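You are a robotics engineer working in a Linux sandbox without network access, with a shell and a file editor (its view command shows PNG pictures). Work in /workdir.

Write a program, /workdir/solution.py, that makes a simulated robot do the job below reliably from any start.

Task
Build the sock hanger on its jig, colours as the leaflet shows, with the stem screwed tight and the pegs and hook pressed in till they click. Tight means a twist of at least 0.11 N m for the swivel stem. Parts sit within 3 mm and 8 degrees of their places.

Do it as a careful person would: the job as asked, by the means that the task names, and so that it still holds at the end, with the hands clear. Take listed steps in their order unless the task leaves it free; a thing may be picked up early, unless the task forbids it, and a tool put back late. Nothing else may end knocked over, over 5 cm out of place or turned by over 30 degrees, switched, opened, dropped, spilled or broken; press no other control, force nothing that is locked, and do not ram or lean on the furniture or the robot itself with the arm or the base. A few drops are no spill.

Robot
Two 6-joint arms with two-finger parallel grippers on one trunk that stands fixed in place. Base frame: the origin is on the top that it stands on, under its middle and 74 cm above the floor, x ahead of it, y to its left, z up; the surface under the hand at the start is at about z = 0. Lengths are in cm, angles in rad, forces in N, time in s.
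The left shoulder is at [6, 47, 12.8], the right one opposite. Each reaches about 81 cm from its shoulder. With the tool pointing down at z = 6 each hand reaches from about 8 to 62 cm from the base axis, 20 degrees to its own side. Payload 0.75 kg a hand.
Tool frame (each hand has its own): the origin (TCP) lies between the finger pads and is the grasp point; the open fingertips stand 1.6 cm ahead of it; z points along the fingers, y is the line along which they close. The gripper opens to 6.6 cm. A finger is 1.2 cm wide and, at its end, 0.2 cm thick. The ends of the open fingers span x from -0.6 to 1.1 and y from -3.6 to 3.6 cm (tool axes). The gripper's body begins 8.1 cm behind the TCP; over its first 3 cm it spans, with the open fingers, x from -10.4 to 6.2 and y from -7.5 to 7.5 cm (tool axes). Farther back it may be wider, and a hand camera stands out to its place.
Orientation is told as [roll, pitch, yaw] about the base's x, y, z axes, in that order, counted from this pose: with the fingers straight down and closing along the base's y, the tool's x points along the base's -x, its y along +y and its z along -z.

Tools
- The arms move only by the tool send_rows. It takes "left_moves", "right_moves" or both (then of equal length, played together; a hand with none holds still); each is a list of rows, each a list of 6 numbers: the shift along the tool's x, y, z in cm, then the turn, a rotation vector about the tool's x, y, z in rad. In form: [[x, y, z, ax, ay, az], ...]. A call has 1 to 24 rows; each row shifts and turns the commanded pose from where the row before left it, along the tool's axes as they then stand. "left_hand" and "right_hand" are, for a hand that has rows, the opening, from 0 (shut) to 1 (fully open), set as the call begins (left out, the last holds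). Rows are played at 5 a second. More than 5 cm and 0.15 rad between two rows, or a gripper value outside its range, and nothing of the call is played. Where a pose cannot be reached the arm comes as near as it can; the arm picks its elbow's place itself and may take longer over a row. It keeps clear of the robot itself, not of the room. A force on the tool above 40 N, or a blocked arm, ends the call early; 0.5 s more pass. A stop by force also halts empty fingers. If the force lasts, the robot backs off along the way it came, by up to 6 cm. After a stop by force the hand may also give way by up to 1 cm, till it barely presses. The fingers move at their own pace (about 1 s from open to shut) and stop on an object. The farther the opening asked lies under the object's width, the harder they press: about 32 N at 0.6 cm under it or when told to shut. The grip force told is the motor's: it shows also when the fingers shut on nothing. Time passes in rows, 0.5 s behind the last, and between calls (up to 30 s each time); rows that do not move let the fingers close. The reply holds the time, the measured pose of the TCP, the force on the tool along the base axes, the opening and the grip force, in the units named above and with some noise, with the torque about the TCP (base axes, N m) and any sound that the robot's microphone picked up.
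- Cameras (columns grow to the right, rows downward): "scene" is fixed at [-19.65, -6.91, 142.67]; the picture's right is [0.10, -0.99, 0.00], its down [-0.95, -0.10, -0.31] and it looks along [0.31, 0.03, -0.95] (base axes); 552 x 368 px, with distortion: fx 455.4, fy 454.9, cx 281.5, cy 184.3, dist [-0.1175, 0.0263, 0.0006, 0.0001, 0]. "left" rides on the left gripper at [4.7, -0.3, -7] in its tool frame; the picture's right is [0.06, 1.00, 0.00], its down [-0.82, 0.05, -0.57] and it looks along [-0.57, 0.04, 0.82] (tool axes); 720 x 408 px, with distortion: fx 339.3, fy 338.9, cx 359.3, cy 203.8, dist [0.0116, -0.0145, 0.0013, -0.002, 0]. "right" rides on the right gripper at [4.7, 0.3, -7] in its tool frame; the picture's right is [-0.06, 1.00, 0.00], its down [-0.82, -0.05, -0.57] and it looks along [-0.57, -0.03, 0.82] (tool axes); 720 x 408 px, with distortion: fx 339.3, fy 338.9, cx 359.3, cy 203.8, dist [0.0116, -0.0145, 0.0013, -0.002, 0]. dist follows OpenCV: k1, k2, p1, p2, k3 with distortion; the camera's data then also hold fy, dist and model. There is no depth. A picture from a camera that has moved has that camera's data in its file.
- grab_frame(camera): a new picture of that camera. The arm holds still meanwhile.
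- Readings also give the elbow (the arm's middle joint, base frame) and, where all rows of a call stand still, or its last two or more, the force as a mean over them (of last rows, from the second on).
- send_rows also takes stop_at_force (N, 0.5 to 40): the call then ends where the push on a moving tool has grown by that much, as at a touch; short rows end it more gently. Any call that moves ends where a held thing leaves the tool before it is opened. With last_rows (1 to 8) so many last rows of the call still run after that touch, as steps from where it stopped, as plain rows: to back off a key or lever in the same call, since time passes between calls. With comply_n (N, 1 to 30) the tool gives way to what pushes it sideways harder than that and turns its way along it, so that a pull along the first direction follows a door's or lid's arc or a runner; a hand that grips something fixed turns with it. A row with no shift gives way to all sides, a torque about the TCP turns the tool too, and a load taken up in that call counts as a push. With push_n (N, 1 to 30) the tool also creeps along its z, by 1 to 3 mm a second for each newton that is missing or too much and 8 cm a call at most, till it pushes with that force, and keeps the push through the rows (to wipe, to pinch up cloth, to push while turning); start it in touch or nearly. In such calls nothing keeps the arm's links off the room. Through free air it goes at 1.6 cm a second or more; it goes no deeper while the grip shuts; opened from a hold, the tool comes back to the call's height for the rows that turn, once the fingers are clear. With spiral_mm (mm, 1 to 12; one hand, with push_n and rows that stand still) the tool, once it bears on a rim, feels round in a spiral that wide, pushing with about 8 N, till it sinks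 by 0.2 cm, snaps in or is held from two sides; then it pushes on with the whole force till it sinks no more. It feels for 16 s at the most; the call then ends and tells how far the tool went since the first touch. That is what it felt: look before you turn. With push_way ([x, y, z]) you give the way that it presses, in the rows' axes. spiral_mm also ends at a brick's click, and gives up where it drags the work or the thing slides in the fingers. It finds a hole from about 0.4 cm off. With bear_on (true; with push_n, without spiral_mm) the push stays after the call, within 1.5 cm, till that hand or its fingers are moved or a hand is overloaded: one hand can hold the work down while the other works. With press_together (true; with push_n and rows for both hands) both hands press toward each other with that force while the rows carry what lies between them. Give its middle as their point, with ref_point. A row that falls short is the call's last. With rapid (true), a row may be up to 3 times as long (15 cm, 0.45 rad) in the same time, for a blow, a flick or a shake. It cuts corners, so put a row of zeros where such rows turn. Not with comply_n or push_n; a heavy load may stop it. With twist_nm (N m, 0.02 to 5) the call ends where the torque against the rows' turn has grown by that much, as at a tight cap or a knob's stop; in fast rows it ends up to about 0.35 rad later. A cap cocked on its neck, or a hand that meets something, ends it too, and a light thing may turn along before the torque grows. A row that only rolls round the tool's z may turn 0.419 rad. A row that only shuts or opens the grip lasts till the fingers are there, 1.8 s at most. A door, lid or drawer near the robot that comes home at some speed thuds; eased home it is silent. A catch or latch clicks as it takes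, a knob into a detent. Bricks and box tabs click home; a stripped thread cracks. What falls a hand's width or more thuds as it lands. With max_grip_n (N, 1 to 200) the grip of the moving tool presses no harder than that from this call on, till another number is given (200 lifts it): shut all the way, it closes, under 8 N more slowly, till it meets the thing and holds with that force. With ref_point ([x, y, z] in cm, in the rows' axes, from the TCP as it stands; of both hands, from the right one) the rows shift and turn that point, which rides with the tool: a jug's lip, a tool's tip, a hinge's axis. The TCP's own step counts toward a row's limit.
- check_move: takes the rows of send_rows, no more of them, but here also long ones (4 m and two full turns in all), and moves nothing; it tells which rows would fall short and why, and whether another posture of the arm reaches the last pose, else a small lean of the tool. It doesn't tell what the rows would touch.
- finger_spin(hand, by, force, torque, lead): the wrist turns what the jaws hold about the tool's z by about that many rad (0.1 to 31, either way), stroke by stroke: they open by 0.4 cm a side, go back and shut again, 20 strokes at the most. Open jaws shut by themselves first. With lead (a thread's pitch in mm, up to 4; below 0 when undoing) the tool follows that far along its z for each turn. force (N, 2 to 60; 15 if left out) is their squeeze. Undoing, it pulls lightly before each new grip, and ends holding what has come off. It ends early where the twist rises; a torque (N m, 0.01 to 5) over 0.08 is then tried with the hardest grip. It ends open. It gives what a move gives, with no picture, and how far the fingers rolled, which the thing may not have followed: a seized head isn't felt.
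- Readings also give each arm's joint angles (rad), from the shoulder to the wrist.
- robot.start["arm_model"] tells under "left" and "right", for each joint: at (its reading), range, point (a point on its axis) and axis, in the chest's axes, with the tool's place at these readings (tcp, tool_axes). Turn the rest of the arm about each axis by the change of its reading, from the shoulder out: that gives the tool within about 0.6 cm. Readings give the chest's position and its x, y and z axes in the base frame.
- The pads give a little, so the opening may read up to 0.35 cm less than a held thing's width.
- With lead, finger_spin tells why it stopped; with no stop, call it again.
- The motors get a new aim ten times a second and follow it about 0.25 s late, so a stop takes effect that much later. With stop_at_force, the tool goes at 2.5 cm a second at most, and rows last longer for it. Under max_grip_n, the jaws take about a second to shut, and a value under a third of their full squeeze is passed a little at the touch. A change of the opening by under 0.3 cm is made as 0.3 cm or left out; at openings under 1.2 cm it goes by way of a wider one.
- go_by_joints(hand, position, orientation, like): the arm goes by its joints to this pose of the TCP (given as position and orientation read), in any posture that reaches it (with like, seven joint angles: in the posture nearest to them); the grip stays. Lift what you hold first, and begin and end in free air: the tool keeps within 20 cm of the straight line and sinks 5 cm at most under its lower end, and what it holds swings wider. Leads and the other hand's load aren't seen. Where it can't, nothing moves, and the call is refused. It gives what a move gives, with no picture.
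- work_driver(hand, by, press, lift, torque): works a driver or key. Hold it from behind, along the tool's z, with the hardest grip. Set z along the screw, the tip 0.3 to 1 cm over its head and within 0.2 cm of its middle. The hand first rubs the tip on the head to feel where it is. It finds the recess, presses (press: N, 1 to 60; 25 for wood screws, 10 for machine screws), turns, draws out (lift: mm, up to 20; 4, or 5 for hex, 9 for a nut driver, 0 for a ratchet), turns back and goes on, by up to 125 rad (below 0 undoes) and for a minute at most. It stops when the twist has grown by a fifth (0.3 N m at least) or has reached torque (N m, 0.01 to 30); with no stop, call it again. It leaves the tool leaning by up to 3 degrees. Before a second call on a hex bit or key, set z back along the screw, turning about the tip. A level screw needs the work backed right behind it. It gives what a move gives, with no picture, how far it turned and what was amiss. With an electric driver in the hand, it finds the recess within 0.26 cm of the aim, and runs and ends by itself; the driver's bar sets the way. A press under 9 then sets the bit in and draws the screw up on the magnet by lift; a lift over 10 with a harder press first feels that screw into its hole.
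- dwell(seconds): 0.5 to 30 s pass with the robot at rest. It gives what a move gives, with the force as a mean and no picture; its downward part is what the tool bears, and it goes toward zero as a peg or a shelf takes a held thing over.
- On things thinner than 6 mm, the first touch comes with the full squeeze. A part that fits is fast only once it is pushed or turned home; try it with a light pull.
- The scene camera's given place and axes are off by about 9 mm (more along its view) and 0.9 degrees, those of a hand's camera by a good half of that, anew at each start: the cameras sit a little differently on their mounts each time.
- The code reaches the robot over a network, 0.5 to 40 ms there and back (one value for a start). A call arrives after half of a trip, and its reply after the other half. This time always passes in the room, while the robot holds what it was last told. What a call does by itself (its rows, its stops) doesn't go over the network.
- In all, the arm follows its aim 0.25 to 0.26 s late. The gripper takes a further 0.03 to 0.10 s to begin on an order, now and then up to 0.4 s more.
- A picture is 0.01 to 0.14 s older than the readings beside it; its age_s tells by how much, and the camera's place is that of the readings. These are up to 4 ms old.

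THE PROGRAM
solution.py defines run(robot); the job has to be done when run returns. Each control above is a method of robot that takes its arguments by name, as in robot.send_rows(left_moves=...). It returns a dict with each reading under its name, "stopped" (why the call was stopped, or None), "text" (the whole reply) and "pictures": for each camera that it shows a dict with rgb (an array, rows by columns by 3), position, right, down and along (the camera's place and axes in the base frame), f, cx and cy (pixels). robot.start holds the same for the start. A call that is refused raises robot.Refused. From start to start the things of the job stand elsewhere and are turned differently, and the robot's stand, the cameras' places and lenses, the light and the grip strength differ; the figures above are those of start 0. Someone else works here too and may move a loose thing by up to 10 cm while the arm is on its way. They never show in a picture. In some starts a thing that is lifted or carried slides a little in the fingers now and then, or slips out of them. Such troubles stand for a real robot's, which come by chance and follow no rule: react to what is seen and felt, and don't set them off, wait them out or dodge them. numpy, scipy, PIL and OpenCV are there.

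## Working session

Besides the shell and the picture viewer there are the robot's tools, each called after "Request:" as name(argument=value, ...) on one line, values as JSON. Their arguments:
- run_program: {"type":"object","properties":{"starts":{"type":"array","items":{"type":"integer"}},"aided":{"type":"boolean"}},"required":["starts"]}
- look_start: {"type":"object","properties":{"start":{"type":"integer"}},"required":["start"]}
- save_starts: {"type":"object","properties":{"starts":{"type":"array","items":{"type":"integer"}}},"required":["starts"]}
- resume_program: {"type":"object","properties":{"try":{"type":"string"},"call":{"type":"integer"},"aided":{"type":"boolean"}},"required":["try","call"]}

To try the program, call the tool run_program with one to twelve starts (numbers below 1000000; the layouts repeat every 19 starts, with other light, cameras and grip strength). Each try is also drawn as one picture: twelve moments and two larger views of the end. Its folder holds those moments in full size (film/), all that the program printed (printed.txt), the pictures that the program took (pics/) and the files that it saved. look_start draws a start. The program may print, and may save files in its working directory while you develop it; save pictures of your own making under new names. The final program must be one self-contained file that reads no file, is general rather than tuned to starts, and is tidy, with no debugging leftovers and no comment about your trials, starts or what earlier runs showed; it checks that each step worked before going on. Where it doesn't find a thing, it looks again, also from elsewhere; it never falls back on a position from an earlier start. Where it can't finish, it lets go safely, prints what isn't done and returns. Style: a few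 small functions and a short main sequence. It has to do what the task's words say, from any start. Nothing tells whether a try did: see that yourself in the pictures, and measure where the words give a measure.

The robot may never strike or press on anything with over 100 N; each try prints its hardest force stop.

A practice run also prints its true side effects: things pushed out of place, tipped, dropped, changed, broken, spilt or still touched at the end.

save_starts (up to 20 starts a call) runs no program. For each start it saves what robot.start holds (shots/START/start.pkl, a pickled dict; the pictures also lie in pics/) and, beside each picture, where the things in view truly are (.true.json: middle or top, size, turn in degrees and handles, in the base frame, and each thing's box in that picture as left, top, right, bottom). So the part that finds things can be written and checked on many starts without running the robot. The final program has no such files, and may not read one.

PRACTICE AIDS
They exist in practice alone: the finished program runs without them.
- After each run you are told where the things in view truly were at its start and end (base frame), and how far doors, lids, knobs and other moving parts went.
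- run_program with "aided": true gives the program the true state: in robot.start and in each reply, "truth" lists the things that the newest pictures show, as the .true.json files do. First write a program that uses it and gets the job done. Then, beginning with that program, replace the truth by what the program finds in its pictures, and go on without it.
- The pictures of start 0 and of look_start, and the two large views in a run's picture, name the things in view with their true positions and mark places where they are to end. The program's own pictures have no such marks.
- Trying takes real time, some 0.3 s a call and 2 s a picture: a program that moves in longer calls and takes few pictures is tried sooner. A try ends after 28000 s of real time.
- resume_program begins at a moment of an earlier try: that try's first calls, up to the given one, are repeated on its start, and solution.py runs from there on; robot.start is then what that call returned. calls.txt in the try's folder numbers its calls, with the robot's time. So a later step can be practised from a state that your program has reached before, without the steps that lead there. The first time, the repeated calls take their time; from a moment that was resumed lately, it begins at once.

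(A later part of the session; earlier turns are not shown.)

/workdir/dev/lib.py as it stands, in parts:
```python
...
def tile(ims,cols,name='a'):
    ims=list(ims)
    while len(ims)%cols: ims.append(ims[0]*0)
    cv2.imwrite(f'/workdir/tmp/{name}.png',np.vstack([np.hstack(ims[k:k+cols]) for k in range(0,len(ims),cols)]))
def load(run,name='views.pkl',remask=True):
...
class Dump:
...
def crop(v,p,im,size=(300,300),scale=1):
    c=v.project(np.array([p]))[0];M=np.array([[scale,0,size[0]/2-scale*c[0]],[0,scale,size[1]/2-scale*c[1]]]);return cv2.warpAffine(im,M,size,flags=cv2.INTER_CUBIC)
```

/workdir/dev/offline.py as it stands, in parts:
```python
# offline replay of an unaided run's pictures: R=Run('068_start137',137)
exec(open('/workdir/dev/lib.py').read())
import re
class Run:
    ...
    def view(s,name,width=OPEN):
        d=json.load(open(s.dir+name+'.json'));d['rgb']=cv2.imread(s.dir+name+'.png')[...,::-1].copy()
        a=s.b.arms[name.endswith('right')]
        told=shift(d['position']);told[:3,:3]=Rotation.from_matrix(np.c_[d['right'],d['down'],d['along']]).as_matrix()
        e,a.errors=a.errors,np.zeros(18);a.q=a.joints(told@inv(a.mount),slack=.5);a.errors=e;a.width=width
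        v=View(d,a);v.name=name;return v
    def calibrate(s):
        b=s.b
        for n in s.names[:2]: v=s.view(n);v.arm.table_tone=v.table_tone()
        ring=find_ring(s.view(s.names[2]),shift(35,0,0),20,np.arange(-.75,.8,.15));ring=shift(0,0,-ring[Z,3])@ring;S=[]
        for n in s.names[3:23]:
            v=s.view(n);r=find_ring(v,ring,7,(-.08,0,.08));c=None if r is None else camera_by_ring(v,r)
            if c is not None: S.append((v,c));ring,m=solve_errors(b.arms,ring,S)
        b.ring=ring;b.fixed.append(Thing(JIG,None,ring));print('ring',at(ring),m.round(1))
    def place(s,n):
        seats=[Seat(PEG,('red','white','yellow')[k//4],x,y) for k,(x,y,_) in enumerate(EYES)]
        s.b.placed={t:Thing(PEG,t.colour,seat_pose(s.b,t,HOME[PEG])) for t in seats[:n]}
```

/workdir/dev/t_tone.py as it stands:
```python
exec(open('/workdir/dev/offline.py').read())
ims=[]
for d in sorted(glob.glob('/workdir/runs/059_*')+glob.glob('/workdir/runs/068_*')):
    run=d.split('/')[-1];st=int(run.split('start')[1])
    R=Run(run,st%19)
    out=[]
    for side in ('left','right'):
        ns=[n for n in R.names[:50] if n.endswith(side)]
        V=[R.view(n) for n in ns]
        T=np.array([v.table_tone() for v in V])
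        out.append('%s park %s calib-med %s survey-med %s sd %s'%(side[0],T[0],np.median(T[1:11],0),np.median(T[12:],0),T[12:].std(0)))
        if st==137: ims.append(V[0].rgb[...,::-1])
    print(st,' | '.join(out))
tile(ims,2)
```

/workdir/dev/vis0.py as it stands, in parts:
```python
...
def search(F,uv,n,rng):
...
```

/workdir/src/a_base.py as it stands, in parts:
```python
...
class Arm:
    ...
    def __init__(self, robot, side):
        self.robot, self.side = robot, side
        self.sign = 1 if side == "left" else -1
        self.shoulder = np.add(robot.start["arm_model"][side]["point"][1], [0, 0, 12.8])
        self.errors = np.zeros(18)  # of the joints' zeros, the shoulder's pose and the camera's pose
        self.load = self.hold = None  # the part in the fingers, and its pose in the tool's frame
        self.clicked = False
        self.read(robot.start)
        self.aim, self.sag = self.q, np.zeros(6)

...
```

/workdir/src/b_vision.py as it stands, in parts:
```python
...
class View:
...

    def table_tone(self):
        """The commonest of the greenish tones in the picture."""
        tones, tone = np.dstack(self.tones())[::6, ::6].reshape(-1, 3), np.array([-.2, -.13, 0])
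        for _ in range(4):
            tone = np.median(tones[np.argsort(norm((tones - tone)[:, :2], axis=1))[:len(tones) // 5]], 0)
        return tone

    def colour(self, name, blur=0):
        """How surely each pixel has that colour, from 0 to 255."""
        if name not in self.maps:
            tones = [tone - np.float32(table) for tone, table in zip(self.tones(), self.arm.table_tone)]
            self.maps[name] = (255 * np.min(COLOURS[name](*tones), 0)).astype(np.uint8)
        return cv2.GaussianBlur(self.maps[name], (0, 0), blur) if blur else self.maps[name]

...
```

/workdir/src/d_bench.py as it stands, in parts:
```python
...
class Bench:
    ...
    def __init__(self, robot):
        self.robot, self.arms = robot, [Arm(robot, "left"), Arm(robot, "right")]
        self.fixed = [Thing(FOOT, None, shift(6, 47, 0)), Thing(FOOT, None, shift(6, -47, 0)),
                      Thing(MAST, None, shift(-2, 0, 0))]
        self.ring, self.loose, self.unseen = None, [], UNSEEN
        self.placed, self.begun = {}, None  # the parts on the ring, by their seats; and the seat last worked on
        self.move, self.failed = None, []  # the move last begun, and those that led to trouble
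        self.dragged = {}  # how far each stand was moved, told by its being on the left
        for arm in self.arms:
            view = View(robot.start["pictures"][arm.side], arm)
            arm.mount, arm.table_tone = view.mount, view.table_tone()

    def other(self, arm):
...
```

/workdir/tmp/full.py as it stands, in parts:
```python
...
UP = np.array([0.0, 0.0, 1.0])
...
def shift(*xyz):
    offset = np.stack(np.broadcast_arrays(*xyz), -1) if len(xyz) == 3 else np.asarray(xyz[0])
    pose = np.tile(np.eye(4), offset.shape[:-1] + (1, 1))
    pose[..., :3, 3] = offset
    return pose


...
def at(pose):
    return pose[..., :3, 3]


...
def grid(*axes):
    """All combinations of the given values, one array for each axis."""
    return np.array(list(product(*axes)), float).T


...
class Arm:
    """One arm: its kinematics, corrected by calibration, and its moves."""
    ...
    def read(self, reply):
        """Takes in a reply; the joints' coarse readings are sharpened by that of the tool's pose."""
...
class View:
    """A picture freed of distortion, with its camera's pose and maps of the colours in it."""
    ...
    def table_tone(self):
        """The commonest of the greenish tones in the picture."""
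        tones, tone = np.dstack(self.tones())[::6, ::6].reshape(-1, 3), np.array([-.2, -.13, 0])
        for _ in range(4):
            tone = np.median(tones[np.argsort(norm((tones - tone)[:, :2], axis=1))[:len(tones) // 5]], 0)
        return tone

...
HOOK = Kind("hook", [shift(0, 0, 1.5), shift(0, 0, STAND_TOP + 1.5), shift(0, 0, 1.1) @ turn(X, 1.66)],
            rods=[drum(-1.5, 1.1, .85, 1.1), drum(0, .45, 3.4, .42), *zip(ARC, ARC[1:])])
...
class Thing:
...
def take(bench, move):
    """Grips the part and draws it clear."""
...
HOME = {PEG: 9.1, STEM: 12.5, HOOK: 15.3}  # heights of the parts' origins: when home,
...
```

```bash
cd /workdir && for d in runs/059_* runs/068_*; do echo -n "$d:$(ls $d/pics | wc -l) "; done; echo; df -h . | tail -1; sed -i "s/    out=\[\]/    out=[]\n    if len(R.names)<50: continue/" dev/t_tone.py && OMP_NUM_THREADS=1 python dev/t_tone.py
```

```text
runs/059_start119:0 runs/059_start120:0 runs/059_start121:0 runs/059_start122:0 runs/059_start123:0 runs/059_start124:0 runs/059_start125:0 runs/059_start126:0 runs/059_start127:0 runs/059_start128:0 runs/059_start129:0 runs/059_start130:0 runs/068_start131:394 runs/068_start132:268 runs/068_start133:290 runs/068_start134:362 runs/068_start135:230 runs/068_start136:262 runs/068_start137:1376 runs/068_start138:234 runs/068_start139:260 runs/068_start140:290 runs/068_start141:440 runs/068_start142:362 
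/dev/vda        252G  5.3G   76G   7% /
131 l park [-0.13 -0.16  5.01] calib-med [-0.14 -0.16  4.88] survey-med [-0.13 -0.15  4.98] sd [0.01 0.02 0.13] | r park [-0.18 -0.16  4.84] calib-med [-0.15 -0.14  4.93] survey-med [-0.16 -0.16  4.88] sd [0.02 0.02 0.1 ]
132 l park [-0.09 -0.22  4.8 ] calib-med [-0.1  -0.23  4.62] survey-med [-0.09 -0.2   4.79] sd [0.01 0.02 0.15] | r park [-0.23 -0.18  4.45] calib-med [-0.18 -0.13  4.71] survey-med [-0.18 -0.13  4.68] sd [0.03 0.02 0.11]
133 l park [-0.17 -0.1   5.24] calib-med [-0.17 -0.1   5.19] survey-med [-0.17 -0.1   5.28] sd [0.01 0.01 0.1 ] | r park [-0.2  -0.13  5.02] calib-med [-0.17 -0.11  5.1 ] survey-med [-0.19 -0.12  5.  ] sd [0.01 0.01 0.09]
134 l park [-0.1  -0.2   4.65] calib-med [-0.09 -0.2   4.65] survey-med [-0.08 -0.19  4.75] sd [0.01 0.01 0.09] | r park [-0.19 -0.22  4.55] calib-med [-0.13 -0.18  4.86] survey-med [-0.13 -0.18  4.86] sd [0.02 0.01 0.09]
135 l park [-0.16 -0.17  4.84] calib-med [-0.17 -0.17  4.73] survey-med [-0.15 -0.16  4.86] sd [0.01 0.02 0.1 ] | r park [-0.12 -0.21  4.54] calib-med [-0.09 -0.19  4.59] survey-med [-0.1  -0.19  4.62] sd [0.02 0.02 0.14]
136 l park [-0.22 -0.11  4.87] calib-med [-0.22 -0.12  4.83] survey-med [-0.21 -0.1   4.87] sd [0.02 0.02 0.17] | r park [-0.24 -0.14  4.65] calib-med [-0.22 -0.12  4.83] survey-med [-0.21 -0.11  4.72] sd [0.03 0.02 0.14]
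137 l park [-0.18 -0.06  3.37] calib-med [-0.25 -0.08  4.97] survey-med [-0.26 -0.07  5.13] sd [0.01 0.   0.41] | r park [-0.21 -0.14  4.69] calib-med [-0.19 -0.13  4.88] survey-med [-0.2  -0.14  4.86] sd [0.01 0.01 0.08]
138 l park [-0.13 -0.16  4.84] calib-med [-0.13 -0.17  4.88] survey-med [-0.12 -0.15  4.95] sd [0.02 0.01 0.07] | r park [-0.2  -0.16  4.67] calib-med [-0.15 -0.13  4.94] survey-med [-0.15 -0.13  4.82] sd [0.02 0.01 0.11]
139 l park [-0.14 -0.21  4.6 ] calib-med [-0.14 -0.21  4.57] survey-med [-0.13 -0.19  4.71] sd [0.01 0.02 0.16] | r park [-0.2  -0.2   4.54] calib-med [-0.15 -0.16  4.73] survey-med [-0.15 -0.17  4.74] sd [0.02 0.02 0.17]
140 l park [-0.24 -0.09  4.56] calib-med [-0.24 -0.08  4.55] survey-med [-0.23 -0.07  4.7 ] sd [0.03 0.01 0.06] | r park [-0.22 -0.03  4.62] calib-med [-0.27 -0.03  4.67] survey-med [-0.27 -0.03  4.68] sd [0.04 0.02 0.47]
141 l park [-0.16 -0.13  5.18] calib-med [-0.16 -0.14  4.97] survey-med [-0.15 -0.14  5.01] sd [0.01 0.01 0.11] | r park [-0.19 -0.15  4.78] calib-med [-0.13 -0.12  4.99] survey-med [-0.17 -0.15  4.75] sd [0.02 0.01 0.14]
142 l park [-0.12 -0.19  4.59] calib-med [-0.12 -0.19  4.59] survey-med [-0.12 -0.19  4.61] sd [0.01 0.02 0.12] | r park [-0.19 -0.22  4.33] calib-med [-0.14 -0.17  4.57] survey-med [-0.14 -0.17  4.58] sd [0.02 0.02 0.09]ls: cannot access 'runs/059_start119/pics': No such file or directory
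ls: cannot access 'runs/059_start120/pics': No such file or directory
ls: cannot access 'runs/059_start121/pics': No such file or directory
ls: cannot access 'runs/059_start122/pics': No such file or directory
ls: cannot access 'runs/059_start123/pics': No such file or directory
ls: cannot access 'runs/059_start124/pics': No such file or directory
ls: cannot access 'runs/059_start125/pics': No such file or directory
ls: cannot access 'runs/059_start126/pics': No such file or directory
ls: cannot access 'runs/059_start127/pics': No such file or directory
ls: cannot access 'runs/059_start128/pics': No such file or directory
ls: cannot access 'runs/059_start129/pics': No such file or directory
ls: cannot access 'runs/059_start130/pics': No such file or directory
```

```bash
cd /workdir && cat > dev/t_tone2.py <<'E'
exec(open('/workdir/dev/offline.py').read())
ims=[]
for st in (137,140,132,133):
    R=Run('068_start%d'%st,st%19)
    for n in R.names[:2]:
        v=R.view(n);im=v.rgb[...,::-1].copy();im[v.clear==0]=im[v.clear==0]//2+np.array([0,0,60],np.uint8);ims.append(cv2.resize(im,None,fx=.6,fy=.6))
tile(ims,2)
E
OMP_NUM_THREADS=1 python dev/t_tone2.py
```

```text
(no output)
```

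View /workdir/tmp/a.png

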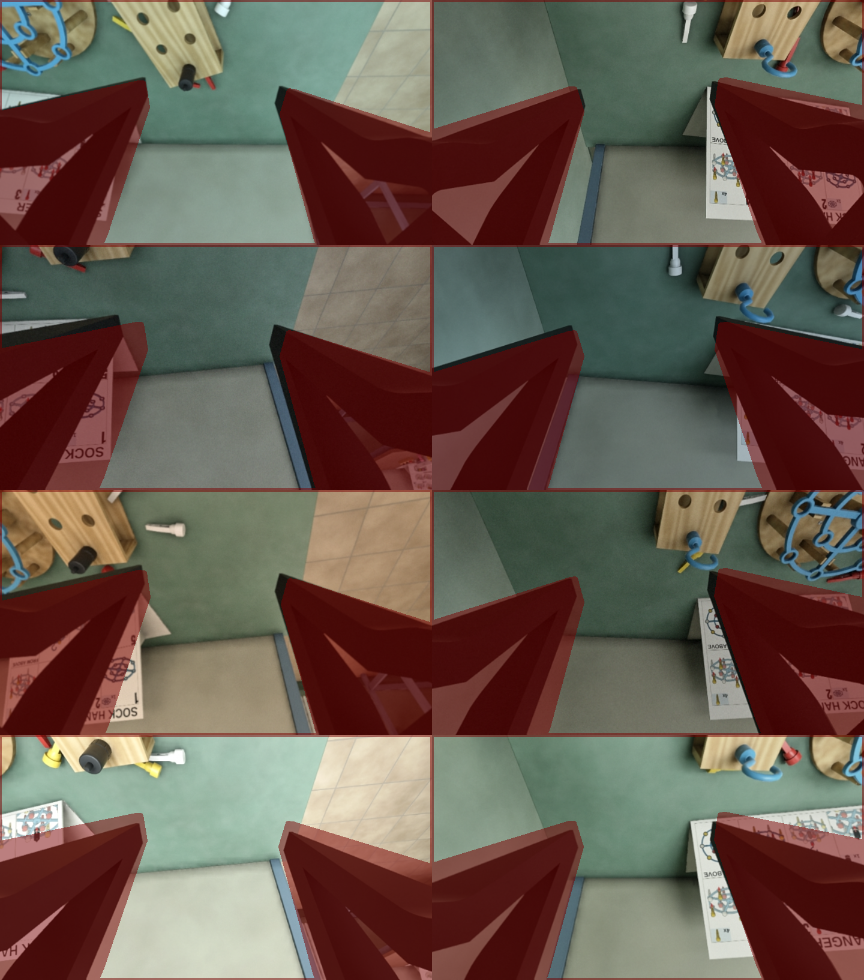

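```bash
cd /workdir && ls runs | sed 's/_start.*//' | uniq -c | tail -14 | tr '\n' ' '; ls runs/*/dump.pkl | sed 's/_start.*//' | uniq -c | tr '\n' ' '; echo; cat > dev/t_tone3.py <<'E'
exec(open('/workdir/dev/offline.py').read())
def geo(v):
    index=v.index(grid(np.arange(15,65,.5),np.arange(-50,50,.5),[0]).T)
    tones=np.dstack(v.tones()).reshape(-1,3)[index[np.take(v.clear,index)>0]]
    tone=np.median(tones,0)
    for _ in range(4):
        tone=np.median(tones[np.argsort(norm((tones-tone)[:,:2],axis=1))[:len(tones)//3]],0)
    return tone,len(tones)
for st in range(131,143):
    R=Run('068_start%d'%st,st%19)
    for side in ('left','right'):
        ns=[n for n in R.names[:44] if n.endswith(side)]
        V=[R.view(n) for n in ns]
        G=np.array([geo(v)[0] for v in V])
        s=View(R.b.robot.start['pictures'][side],Arm(R.b.robot,side))
        print(st,side[0],'old',V[0].table_tone(),'geo',G[0],geo(V[0])[1],'calib',np.median(G[1:11],0),'survey',np.median(G[12:],0),'worst',np.abs(G-np.median(G,0)).max(0))
E
OMP_NUM_THREADS=1 python dev/t_tone3.py
```

```text
      1 055       1 056       1 057      12 058      12 059       1 060       1 061       1 062       6 063       6 064       4 065       1 066       1 067      12 068       3 runs/023       4 runs/025       4 runs/028       3 runs/029       2 runs/030       2 runs/031       1 runs/032       4 runs/033       8 runs/034       2 runs/035       6 runs/036       1 runs/037       1 runs/038       1 runs/039       8 runs/040       4 runs/041      10 runs/042       1 runs/048       1 runs/049       1 runs/050       1 runs/051       1 runs/052      12 runs/053      12 runs/054       1 runs/055       1 runs/056       1 runs/057      12 runs/058       5 runs/063       6 runs/064       4 runs/065 
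131 l old [-0.13 -0.16  5.01] geo [-0.14 -0.16  4.99] 5142 calib [-0.16 -0.17  4.88] survey [-0.12 -0.15  5.05] worst [0.29 0.14 0.27]
131 r old [-0.18 -0.16  4.84] geo [-0.17 -0.15  4.88] 5101 calib [-0.13 -0.13  4.97] survey [-0.16 -0.16  4.91] worst [0.29 0.12 0.33]
132 l old [-0.09 -0.22  4.8 ] geo [-0.1  -0.22  4.77] 5218 calib [-0.11 -0.24  4.58] survey [-0.09 -0.22  4.73] worst [0.03 0.03 0.27]
132 r old [-0.23 -0.18  4.45] geo [-0.22 -0.16  4.5 ] 5088 calib [-0.19 -0.14  4.66] survey [-0.18 -0.14  4.65] worst [0.33 0.16 0.28]
133 l old [-0.17 -0.1   5.24] geo [-0.17 -0.1   5.24] 4997 calib [-0.1  -0.11  5.18] survey [-0.16 -0.1   5.29] worst [0.28 0.17 0.27]
133 r old [-0.2  -0.13  5.02] geo [-0.19 -0.12  5.07] 4982 calib [-0.18 -0.12  5.1 ] survey [-0.18 -0.11  5.04] worst [0.25 0.11 0.27]
134 l old [-0.1  -0.2   4.65] geo [-0.1  -0.21  4.64] 5018 calib [-0.1  -0.21  4.61] survey [-0.08 -0.19  4.76] worst [0.31 0.16 0.4 ]
134 r old [-0.19 -0.22  4.55] geo [-0.16 -0.2   4.69] 5126 calib [-0.13 -0.18  4.84] survey [-0.13 -0.18  4.79] worst [0.03 0.03 0.16]
135 l old [-0.16 -0.17  4.84] geo [-0.16 -0.17  4.84] 5061 calib [-0.18 -0.18  4.69] survey [-0.16 -0.17  4.84] worst [0.03 0.03 0.17]
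135 r old [-0.12 -0.21  4.54] geo [-0.11 -0.2   4.54] 5004 calib [-0.08 -0.18  4.63] survey [-0.09 -0.19  4.61] worst [0.03 0.02 0.2 ]
136 l old [-0.22 -0.11  4.87] geo [-0.24 -0.13  4.76] 5025 calib [-0.25 -0.13  4.73] survey [-0.21 -0.12  4.84] worst [0.33 0.12 0.4 ]
136 r old [-0.24 -0.14  4.65] geo [-0.24 -0.14  4.66] 5112 calib [-0.21 -0.11  4.85] survey [-0.2  -0.1   4.92] worst [0.04 0.04 0.19]
137 l old [-0.18 -0.06  3.37] geo [-0.3  -0.12  4.89] 5258 calib [-0.32 -0.12  4.87] survey [-0.27 -0.09  5.02] worst [0.04 0.04 0.31]
137 r old [-0.21 -0.14  4.69] geo [-0.2  -0.14  4.76] 5048 calib [-0.18 -0.13  4.89] survey [-0.19 -0.13  4.86] worst [0.03 0.03 0.22]
138 l old [-0.13 -0.16  4.84] geo [-0.13 -0.16  4.83] 5014 calib [-0.14 -0.17  4.85] survey [-0.12 -0.15  4.95] worst [0.03 0.03 0.18]
138 r old [-0.2  -0.16  4.67] geo [-0.18 -0.15  4.78] 5073 calib [-0.15 -0.13  4.95] survey [-0.14 -0.13  4.93] worst [0.03 0.02 0.21]
139 l old [-0.14 -0.21  4.6 ] geo [-0.15 -0.22  4.55] 5115 calib [-0.07 -0.24  4.6 ] survey [-0.12 -0.2   4.74] worst [0.32 0.22 0.42]
139 r old [-0.2  -0.2   4.54] geo [-0.19 -0.19  4.6 ] 4977 calib [-0.1  -0.15  4.8 ] survey [-0.16 -0.19  4.65] worst [0.31 0.15 0.54]
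140 l old [-0.24 -0.09  4.56] geo [-0.24 -0.09  4.56] 4987 calib [-0.23 -0.08  4.51] survey [-0.23 -0.09  4.66] worst [0.36 0.21 0.37]
140 r old [-0.22 -0.03  4.62] geo [-0.33 -0.07  4.49] 5014 calib [-0.28 -0.04  4.66] survey [-0.3  -0.05  4.58] worst [0.35 0.17 0.3 ]
141 l old [-0.16 -0.13  5.18] geo [-0.16 -0.14  5.17] 5063 calib [-0.18 -0.15  4.9 ] survey [-0.15 -0.13  5.02] worst [0.04 0.03 0.2 ]
141 r old [-0.19 -0.15  4.78] geo [-0.17 -0.14  4.84] 5025 calib [-0.14 -0.13  4.95] survey [-0.13 -0.12  5.02] worst [0.15 0.08 0.3 ]
142 l old [-0.12 -0.19  4.59] geo [-0.13 -0.19  4.58] 5026 calib [-0.13 -0.2   4.51] survey [-0.11 -0.17  4.6 ] worst [0.03 0.04 0.25]
142 r old [-0.19 -0.22  4.33] geo [-0.16 -0.19  4.49] 5058 calib [-0.15 -0.18  4.53] survey [-0.14 -0.18  4.52] worst [0.03 0.03 0.19]
```

```bash
cd /workdir && cat > dev/t_tone4.py <<'E'
exec(open('/workdir/dev/lib.py').read())
def geo(v):
    index=v.index(grid(np.arange(15,65,.5),np.arange(-50,50,.5),[0]).T)
    tones=np.dstack(v.tones()).reshape(-1,3)[index[np.take(v.clear,index)>0]]
    tone=np.percentile(tones,30,0)
    for _ in range(4):
        tone=np.median(tones[np.argsort(norm((tones-tone)[:,:2],axis=1))[:len(tones)//3]],0)
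    return tone,np.mean(norm((tones-tone)[:,:2],axis=1)<.09)
rows=[]
for d in sorted(glob.glob('/workdir/runs/0[45][2348]_*/dump.pkl')+glob.glob('/workdir/runs/06[345]_*/dump.pkl')):
    run=d.split('/')[-2]
    try: D=Dump(run)
    except Exception as e: print(run,'skip');continue
    if len(D.d['views'])<44: continue
    for n in (0,1):
        v=D.view(n);g,share=geo(v);o=v.table_tone()
        S=np.median([geo(D.view(k))[0] for k in range(23,43) if D.d['views'][k]['arm']==v.arm.side],0)
        rows.append((n,share,*(g-o),*(g-S)))
        if np.abs(g-o)[:2].max()>.035 or share<.55: print(run,n,'old',o,'geo',g,'survey',S,'share %.2f'%share)
rows=np.array(rows)
for n in (0,1):
    r=rows[rows[:,0]==n];print(n,len(r),'mean',r.mean(0)[1:],'min',r.min(0)[1:],'max',r.max(0)[1:])
E
OMP_NUM_THREADS=1 python dev/t_tone4.py; for s in $(seq 131 142); do echo "== $s: $(tail -1 runs/068_start$s/calls.txt)"; [ $s != 137 ] && cat runs/068_start$s/printed.txt; done
```

```text
042_start60 0 old [-0.16 -0.18  4.85] geo [-0.17 -0.2   4.76] survey [-0.16 -0.18  4.89] share 0.42
042_start61 0 old [-0.2  -0.11  4.7 ] geo [-0.21 -0.12  4.67] survey [-0.21 -0.11  4.73] share 0.50
042_start63 0 old [-0.14 -0.12  5.06] geo [-0.15 -0.13  5.  ] survey [-0.13 -0.12  4.92] share 0.44
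042_start65 0 old [-0.16 -0.1   5.07] geo [-0.17 -0.1   5.01] survey [-0.16 -0.09  4.98] share 0.47
042_start69 1 old [-0.19 -0.18  4.75] geo [-0.18 -0.17  4.79] survey [-0.17 -0.16  4.89] share 0.50
042_start72 1 old [-0.13 -0.15  4.55] geo [-0.21 -0.21  4.51] survey [-0.18 -0.19  4.61] share 0.52
053_start88 1 old [-0.22 -0.2   4.24] geo [-0.22 -0.19  4.29] survey [-0.18 -0.18  4.46] share 0.50
053_start90 0 old [-0.2  -0.11  4.94] geo [-0.22 -0.14  4.83] survey [-0.19 -0.13  4.97] share 0.45
053_start92 0 old [-0.17 -0.11  5.07] geo [-0.18 -0.11  5.03] survey [-0.18 -0.11  5.05] share 0.45
053_start94 1 old [-0.22 -0.19  4.52] geo [-0.22 -0.18  4.57] survey [-0.2  -0.17  4.48] share 0.51
054_start101 0 old [-0.17 -0.14  4.79] geo [-0.18 -0.15  4.73] survey [-0.16 -0.14  4.8 ] share 0.42
054_start103 0 old [-0.22 -0.12  4.97] geo [-0.25 -0.14  4.85] survey [-0.24 -0.13  4.9 ] share 0.47
054_start104 1 old [-0.21 -0.17  4.78] geo [-0.2  -0.16  4.82] survey [-0.17 -0.14  4.87] share 0.52
054_start106 1 old [-0.18 -0.16  4.48] geo [-0.17 -0.16  4.53] survey [-0.15 -0.14  4.64] share 0.54
054_start98 0 old [-0.17 -0.13  4.96] geo [-0.18 -0.16  4.86] survey [-0.16 -0.13  5.01] share 0.54
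054_start99 0 old [-0.2  -0.13  4.87] geo [-0.23 -0.17  4.76] survey [-0.22 -0.15  4.83] share 0.51
058_start107 1 old [-0.25 -0.13  4.35] geo [-0.24 -0.12  4.41] survey [-0.22 -0.12  4.43] share 0.50
058_start109 0 old [-0.13 -0.15  5.11] geo [-0.14 -0.17  5.03] survey [-0.12 -0.16  5.1 ] share 0.42
058_start110 1 old [-0.16 -0.18  4.5 ] geo [-0.13 -0.16  4.63] survey [-0.11 -0.15  4.67] share 0.54
058_start111 0 old [-0.17 -0.13  4.82] geo [-0.17 -0.13  4.8 ] survey [-0.18 -0.13  4.84] share 0.43
058_start113 1 old [-0.2  -0.13  4.58] geo [-0.19 -0.13  4.62] survey [-0.18 -0.12  4.73] share 0.50
058_start116 0 old [-0.14 -0.14  5.1 ] geo [-0.15 -0.15  5.08] survey [-0.14 -0.14  5.07] share 0.49
058_start116 1 old [-0.19 -0.12  4.82] geo [-0.26 -0.16  4.88] survey [-0.24 -0.14  4.95] share 0.71
058_start117 0 old [-0.06 -0.18  5.09] geo [-0.08 -0.21  4.98] survey [-0.07 -0.2   5.01] share 0.48
058_start118 0 old [-0.17 -0.14  4.79] geo [-0.18 -0.15  4.74] survey [-0.14 -0.13  4.98] share 0.53
063_start1 1 old [-0.2  -0.16  4.6 ] geo [-0.19 -0.15  4.66] survey [-0.16 -0.12  4.77] share 0.53
063_start3 0 old [-0.18 -0.13  4.77] geo [-0.19 -0.14  4.69] survey [-0.18 -0.12  4.78] share 0.51
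064_start4 0 old [-0.19 -0.14  5.27] geo [-0.19 -0.14  5.26] survey [-0.18 -0.14  5.32] share 0.49
064_start6 0 old [-0.14 -0.16  4.76] geo [-0.15 -0.17  4.73] survey [-0.13 -0.15  4.79] share 0.42
064_start8 0 old [-0.17 -0.13  5.  ] geo [-0.18 -0.13  4.97] survey [-0.18 -0.12  4.96] share 0.46
064_start9 1 old [-0.16 -0.14  4.68] geo [-0.14 -0.13  4.88] survey [-0.11 -0.11  5.03] share 0.54
065_start120 0 old [-0.25 -0.09  4.84] geo [-0.25 -0.1   4.78] survey [-0.23 -0.08  4.91] share 0.44
065_start128 0 old [-0.16 -0.12  5.03] geo [-0.18 -0.14  4.94] survey [-0.17 -0.13  4.91] share 0.46
065_start130 0 old [-0.14 -0.12  4.86] geo [-0.15 -0.12  4.82] survey [-0.15 -0.12  4.83] share 0.45
0 61 mean [ 0.59 -0.01 -0.01 -0.04 -0.01 -0.01 -0.04] min [ 0.42 -0.03 -0.03 -0.13 -0.05 -0.03 -0.24] max [ 0.87 -0.    0.    0.01  0.    0.    0.16]
1 61 mean [ 0.62  0.    0.    0.04 -0.02 -0.01 -0.08] min [ 0.5  -0.08 -0.06 -0.04 -0.04 -0.04 -0.25] max [ 0.76  0.02  0.01  0.21 -0.    0.    0.13]
== 131: 1020 1828.4 s go_by_joints
Trouble: the yellow peg did not click
The hanger is built.
== 132: 830 1592.0 s go_by_joints
The hanger is built.
== 133: 915 1776.5 s go_by_joints
The hanger is built.
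== 134: 971 1756.5 s go_by_joints
Trouble: stopped in row 5 (right hand): the held thing left the tool; the commanded pose is now the measured one
The hanger is built.
== 135: 835 1552.5 s go_by_joints
The hanger is built.
== 136: 812 1505.5 s go_by_joints
The hanger is built.
== 137: 1889 3122.1 s go_by_joints
== 138: 815 1550.3 s go_by_joints
The hanger is built.
== 139: 817 1502.1 s go_by_joints
The hanger is built.
== 140: 896 1641.6 s go_by_joints
Trouble: the white peg is not seen in the fingers
The hanger is built.
== 141: 1148 2102.9 s go_by_joints
Trouble: something is in the way of the right hand
Trouble: the blue hook does not go into its seat
The hanger is built.
== 142: 949 1752.9 s go_by_joints
Trouble: stopped in row 5 (right hand): the held thing left the tool; the commanded pose is now the measured one
Trouble: stopped in row 6 (right hand): the held thing left the tool; the commanded pose is now the measured one
The hanger is built.
```

```bash
cd /workdir && python - <<'E'
import json,glob,re,numpy as np
run='068_start141'
fs=sorted(glob.glob(f'/workdir/runs/{run}/pics/*.json'),key=lambda f:int(re.search(r'(\d+)_\w+\.json',f)[1]))
fs=[f for f in fs if not f.split('/')[-1].startswith('000')]
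calls=[l.split() for l in open(f'/workdir/runs/{run}/calls.txt') if 'grab' in l]
for c,f in list(zip(calls,fs))[-56:]:
    d=json.load(open(f)); 
    p=np.array(d['position']);a=np.array(d['along']); print(c[0],f.split('/')[-1][:-5],p.round(0),end=' | ')
E
```

```text
803 865_left [25. 17. 22.] | 806 868_left [25. 17. 22.] | 811 873_left [25. 17. 22.] | 827 890_right [57. -7. 20.] | 840 903_right [44. -9. 32.] | 842 905_right [41. -5. 32.] | 844 907_right [47. -6. 20.] | 862 925_right [ 53. -36.  20.] | 877 941_left [32. 12. 23.] | 880 944_left [32. 12. 23.] | 885 949_left [32. 12. 23.] | 905 969_left [32. 35. 25.] | 917 982_right [ 24. -12.  23.] | 919 984_right [ 24. -12.  23.] | 925 990_right [ 24. -12.  23.] | 972 1038_left [44. 20. 20.] | 975 1041_right [28. -9. 20.] | 977 1043_right [ 39. -21.  21.] | 989 1055_left [23. 19. 30.] | 992 1058_left [23. 19. 30.] | 999 1065_left [23. 19. 29.] | 1004 1071_left [23. 19. 29.] | 1006 1073_left [22. 19. 29.] | 1012 1079_left [22. 19. 29.] | 1017 1084_left [23. 19. 30.] | 1019 1086_left [23. 19. 29.] | 1027 1094_left [23. 19. 29.] | 1032 1099_left [22. 19. 29.] | 1034 1101_left [22. 19. 29.] | 1040 1107_left [22. 19. 29.] | 1053 1120_left [28. 18. 25.] | 1056 1123_right [27. -9. 26.] | 1059 1127_left [26. 41. 33.] | 1061 1129_left [15. 41. 33.] | 1063 1131_left [16. 39. 35.] | 1065 1133_left [30. 39. 35.] | 1067 1135_left [35. 41. 35.] | 1069 1137_left [34. 28. 35.] | 1071 1139_left [31. 20. 32.] | 1073 1141_left [35. 15. 34.] | 1075 1143_left [22. 15. 36.] | 1078 1146_right [ 26. -40.  32.] | 1080 1148_right [ 16. -40.  33.] | 1082 1150_right [ 16. -37.  35.] | 1084 1152_right [ 31. -37.  35.] | 1086 1154_right [ 35. -39.  35.] | 1088 1156_right [ 35. -26.  35.] | 1090 1158_right [ 31. -18.  33.] | 1092 1160_right [ 35. -14.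  36.] | 1094 1162_right [ 21. -14.  37.] | 1096 1164_left [32. 18. 26.] | 1099 1167_right [ 41. -12.  36.] | 1102 1170_right [ 19. -17.  16.] | 1115 1183_left [22. 20. 29.] | 1117 1185_left [22. 20. 28.] | 1126 1194_left [22. 20. 28.] | 
```

```bash
cd /workdir && cat > dev/t_141.py <<'E'
exec(open('/workdir/dev/offline.py').read())
R=Run('068_start141',141);R.calibrate();R.place(12);b=R.b
ims=[]
for n in '1058 1065 1073 1079 1086 1094 1101 1107 1185 1194'.split():
    v=R.view(n+'_left')
    home=Thing(HOOK,'blue',b.ring@shift(0,0,HOME[HOOK]))
    im=v.rgb[...,::-1].copy()
    c=crop(v,at(b.ring)+16*UP,im,(290,330),2.6)
    cv2.putText(c,n,(5,20),0,.7,(0,255,255),2);ims.append(c)
tile(ims,5)
E
OMP_NUM_THREADS=1 python dev/t_141.py; sed -n '985,1052p' runs/068_start141/calls.txt | awk '{printf "%s %s %s|", $1,$2,substr($4,1,4)}'
```

```text
ring [36.12  4.05  0.  ] [1.7 0.9 3.2 2.6 4.2 1.5 1.1 3.2 2.2 2.3 2.2 2.5 1.8 1.8 1.6 1.5 1.6 1.8 2.6 2. ]
985 1855.6 send|986 1857.1 send|987 1859.7 send|988 1862.9 send|989 1862.9 grab|990 1867.3 send|991 1868.6 send|992 1868.6 grab|993 1870.4 send|994 1871.8 send|995 1873.1 send|996 1874.6 send|997 1876.0 send|998 1877.6 send|999 1877.6 grab|1000 1879.2 send|1001 1882.1 send|1002 1883.4 send|1003 1886.4 send|1004 1886.4 grab|1005 1891.3 send|1006 1891.3 grab|1007 1892.8 send|1008 1894.3 send|1009 1895.9 send|1010 1897.2 send|1011 1898.6 send|1012 1898.6 grab|1013 1900.1 send|1014 1903.0 send|1015 1904.3 send|1016 1907.3 send|1017 1907.3 grab|1018 1912.0 send|1019 1912.0 grab|1020 1913.5 send|1021 1915.0 send|1022 1916.2 send|1023 1917.3 send|1024 1918.8 send|1025 1920.4 send|1026 1921.9 send|1027 1921.9 grab|1028 1923.5 send|1029 1926.3 send|1030 1927.6 send|1031 1930.5 send|1032 1930.6 grab|1033 1935.3 send|1034 1935.3 grab|1035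 1936.7 send|1036 1938.2 send|1037 1939.6 send|1038 1940.9 send|1039 1942.3 send|1040 1942.3 grab|1041 1943.8 send|1042 1944.7 send|1043 1947.7 send|1044 1951.0 send|1045 1955.4 send|1046 1957.0 send|1047 1958.3 send|1048 1960.4 send|1049 1961.1 go_b|1050 1966.0 send|1051 1966.8 go_b|1052 1969.8 send|
```

View /workdir/tmp/a.png

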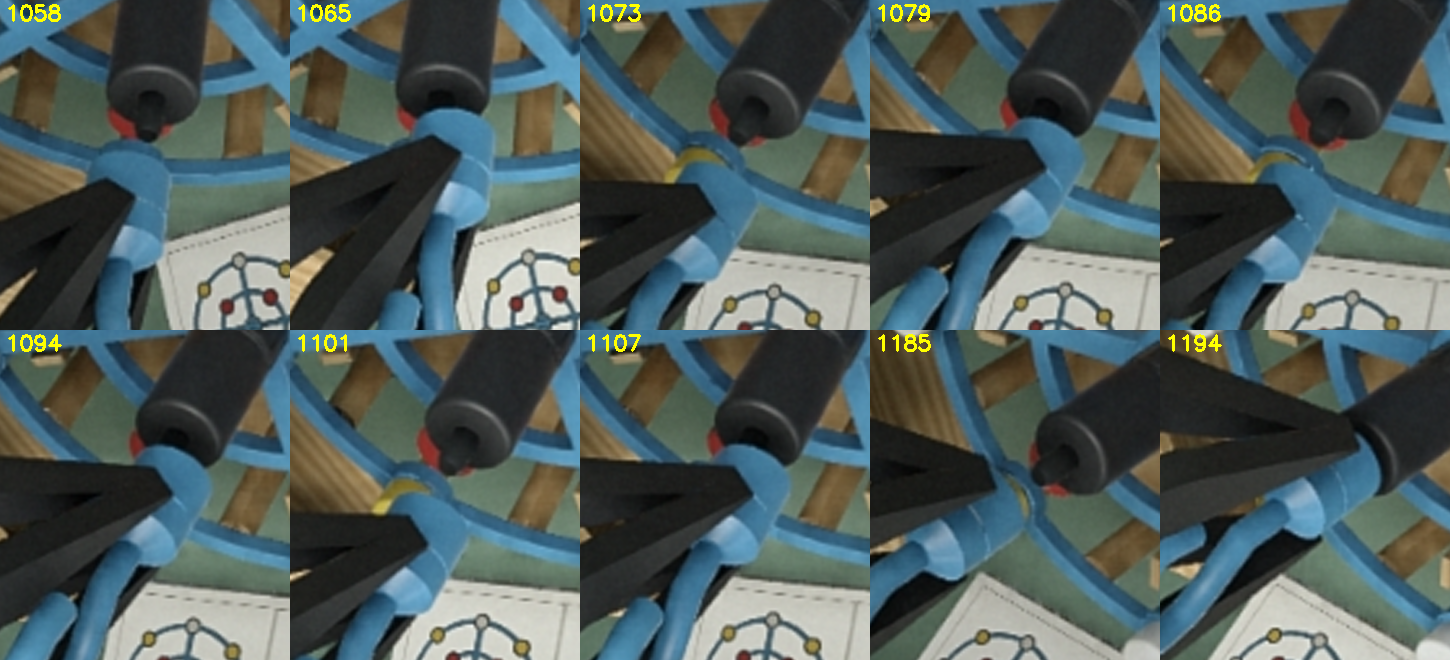

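```bash
cd /workdir && python - <<'E'
p='src/b_vision.py';s=open(p).read()
old=s[s.index('    def table_tone(self):'):s.index('    def colour(self, name, blur=0):')]
new='''    def table_tone(self):
        """The commonest of the greenish tones, in the part of the picture where the table must be."""
        index = self.index(grid(np.arange(15, 65, .5), np.arange(-50, 50, .5), [0]).T)
        tones = np.dstack(self.tones()).reshape(-1, 3)[index[np.take(self.clear, index) > 0]]
        tone = np.percentile(tones, 30, 0)
        for _ in range(4):
            tone = np.median(tones[np.argsort(norm((tones - tone)[:, :2], axis=1))[:len(tones) // 3]], 0)
        return tone

'''
open(p,'w').write(s.replace(old,new))
p='src/d_bench.py';s=open(p).read()
old='''            view = View(robot.start["pictures"][arm.side], arm)
            arm.mount, arm.table_tone = view.mount, view.table_tone()
'''
new='''            arm.mount = View(robot.start["pictures"][arm.side], arm).mount
'''
assert old in s
open(p,'w').write(s.replace(old,new))
p='src/a_base.py';s=open(p).read()
old='''        self.load = self.hold = None  # the part in the fingers, and its pose in the tool's frame
'''
new='''        self.mount = self.table_tone = None  # the camera's pose in the tool's frame, and the table as it sees it
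'''+old
assert old in s
open(p,'w').write(s.replace(old,new))
E
OMP_NUM_THREADS=1 python dev/t_137.py | grep -v '^\[.18'; sh dev/build.sh final; awk 'length>120' solution.py; python -m pyflakes solution.py 2>/dev/null; cp solution.py tmp/final_v3.py; cp -r src tmp/src_v3; diff tmp/final_v2.py solution.py | wc -l
```

```text
ring [36.02  4.92  0.  ] [1.2 1.4 0.9 1.5 1.3 1.  0.9 0.7 1.3 0.7 1.  1.4 1.4 1.2 2.1 1.  0.8 1.6 2.3 2.3]
[array([-0.31, -0.12,  4.88], dtype=float32), array([-0.21, -0.14,  4.74], dtype=float32)]
missing 0
black stem [48.16 35.13 11.1 ] [0. 0. 1.]
blue hook [ 43.4  -24.26   8.9 ] [0. 0. 1.]
wood stand [ 35.17 -25.27   7.4 ] [0. 0. 1.]
wood stand [40.23 32.59  7.4 ] [0. 0. 1.]
white leaflet [66.47 -6.19 11.26] [ 0.49 -0.07  0.87]
yellow peg [44.92 26.65  1.25] [0.47 0.87 0.13]
yellow peg [ 42.52 -41.5    1.25] [0.7  0.7  0.13]
yellow peg [28.09 30.36  1.25] [-0.36  0.92  0.13]
yellow peg [15.21 -8.88  1.25] [-0.69 -0.71  0.13]
white peg [37.65 22.81  1.25] [0.99 0.05 0.13]
1607 solution.py
19
```

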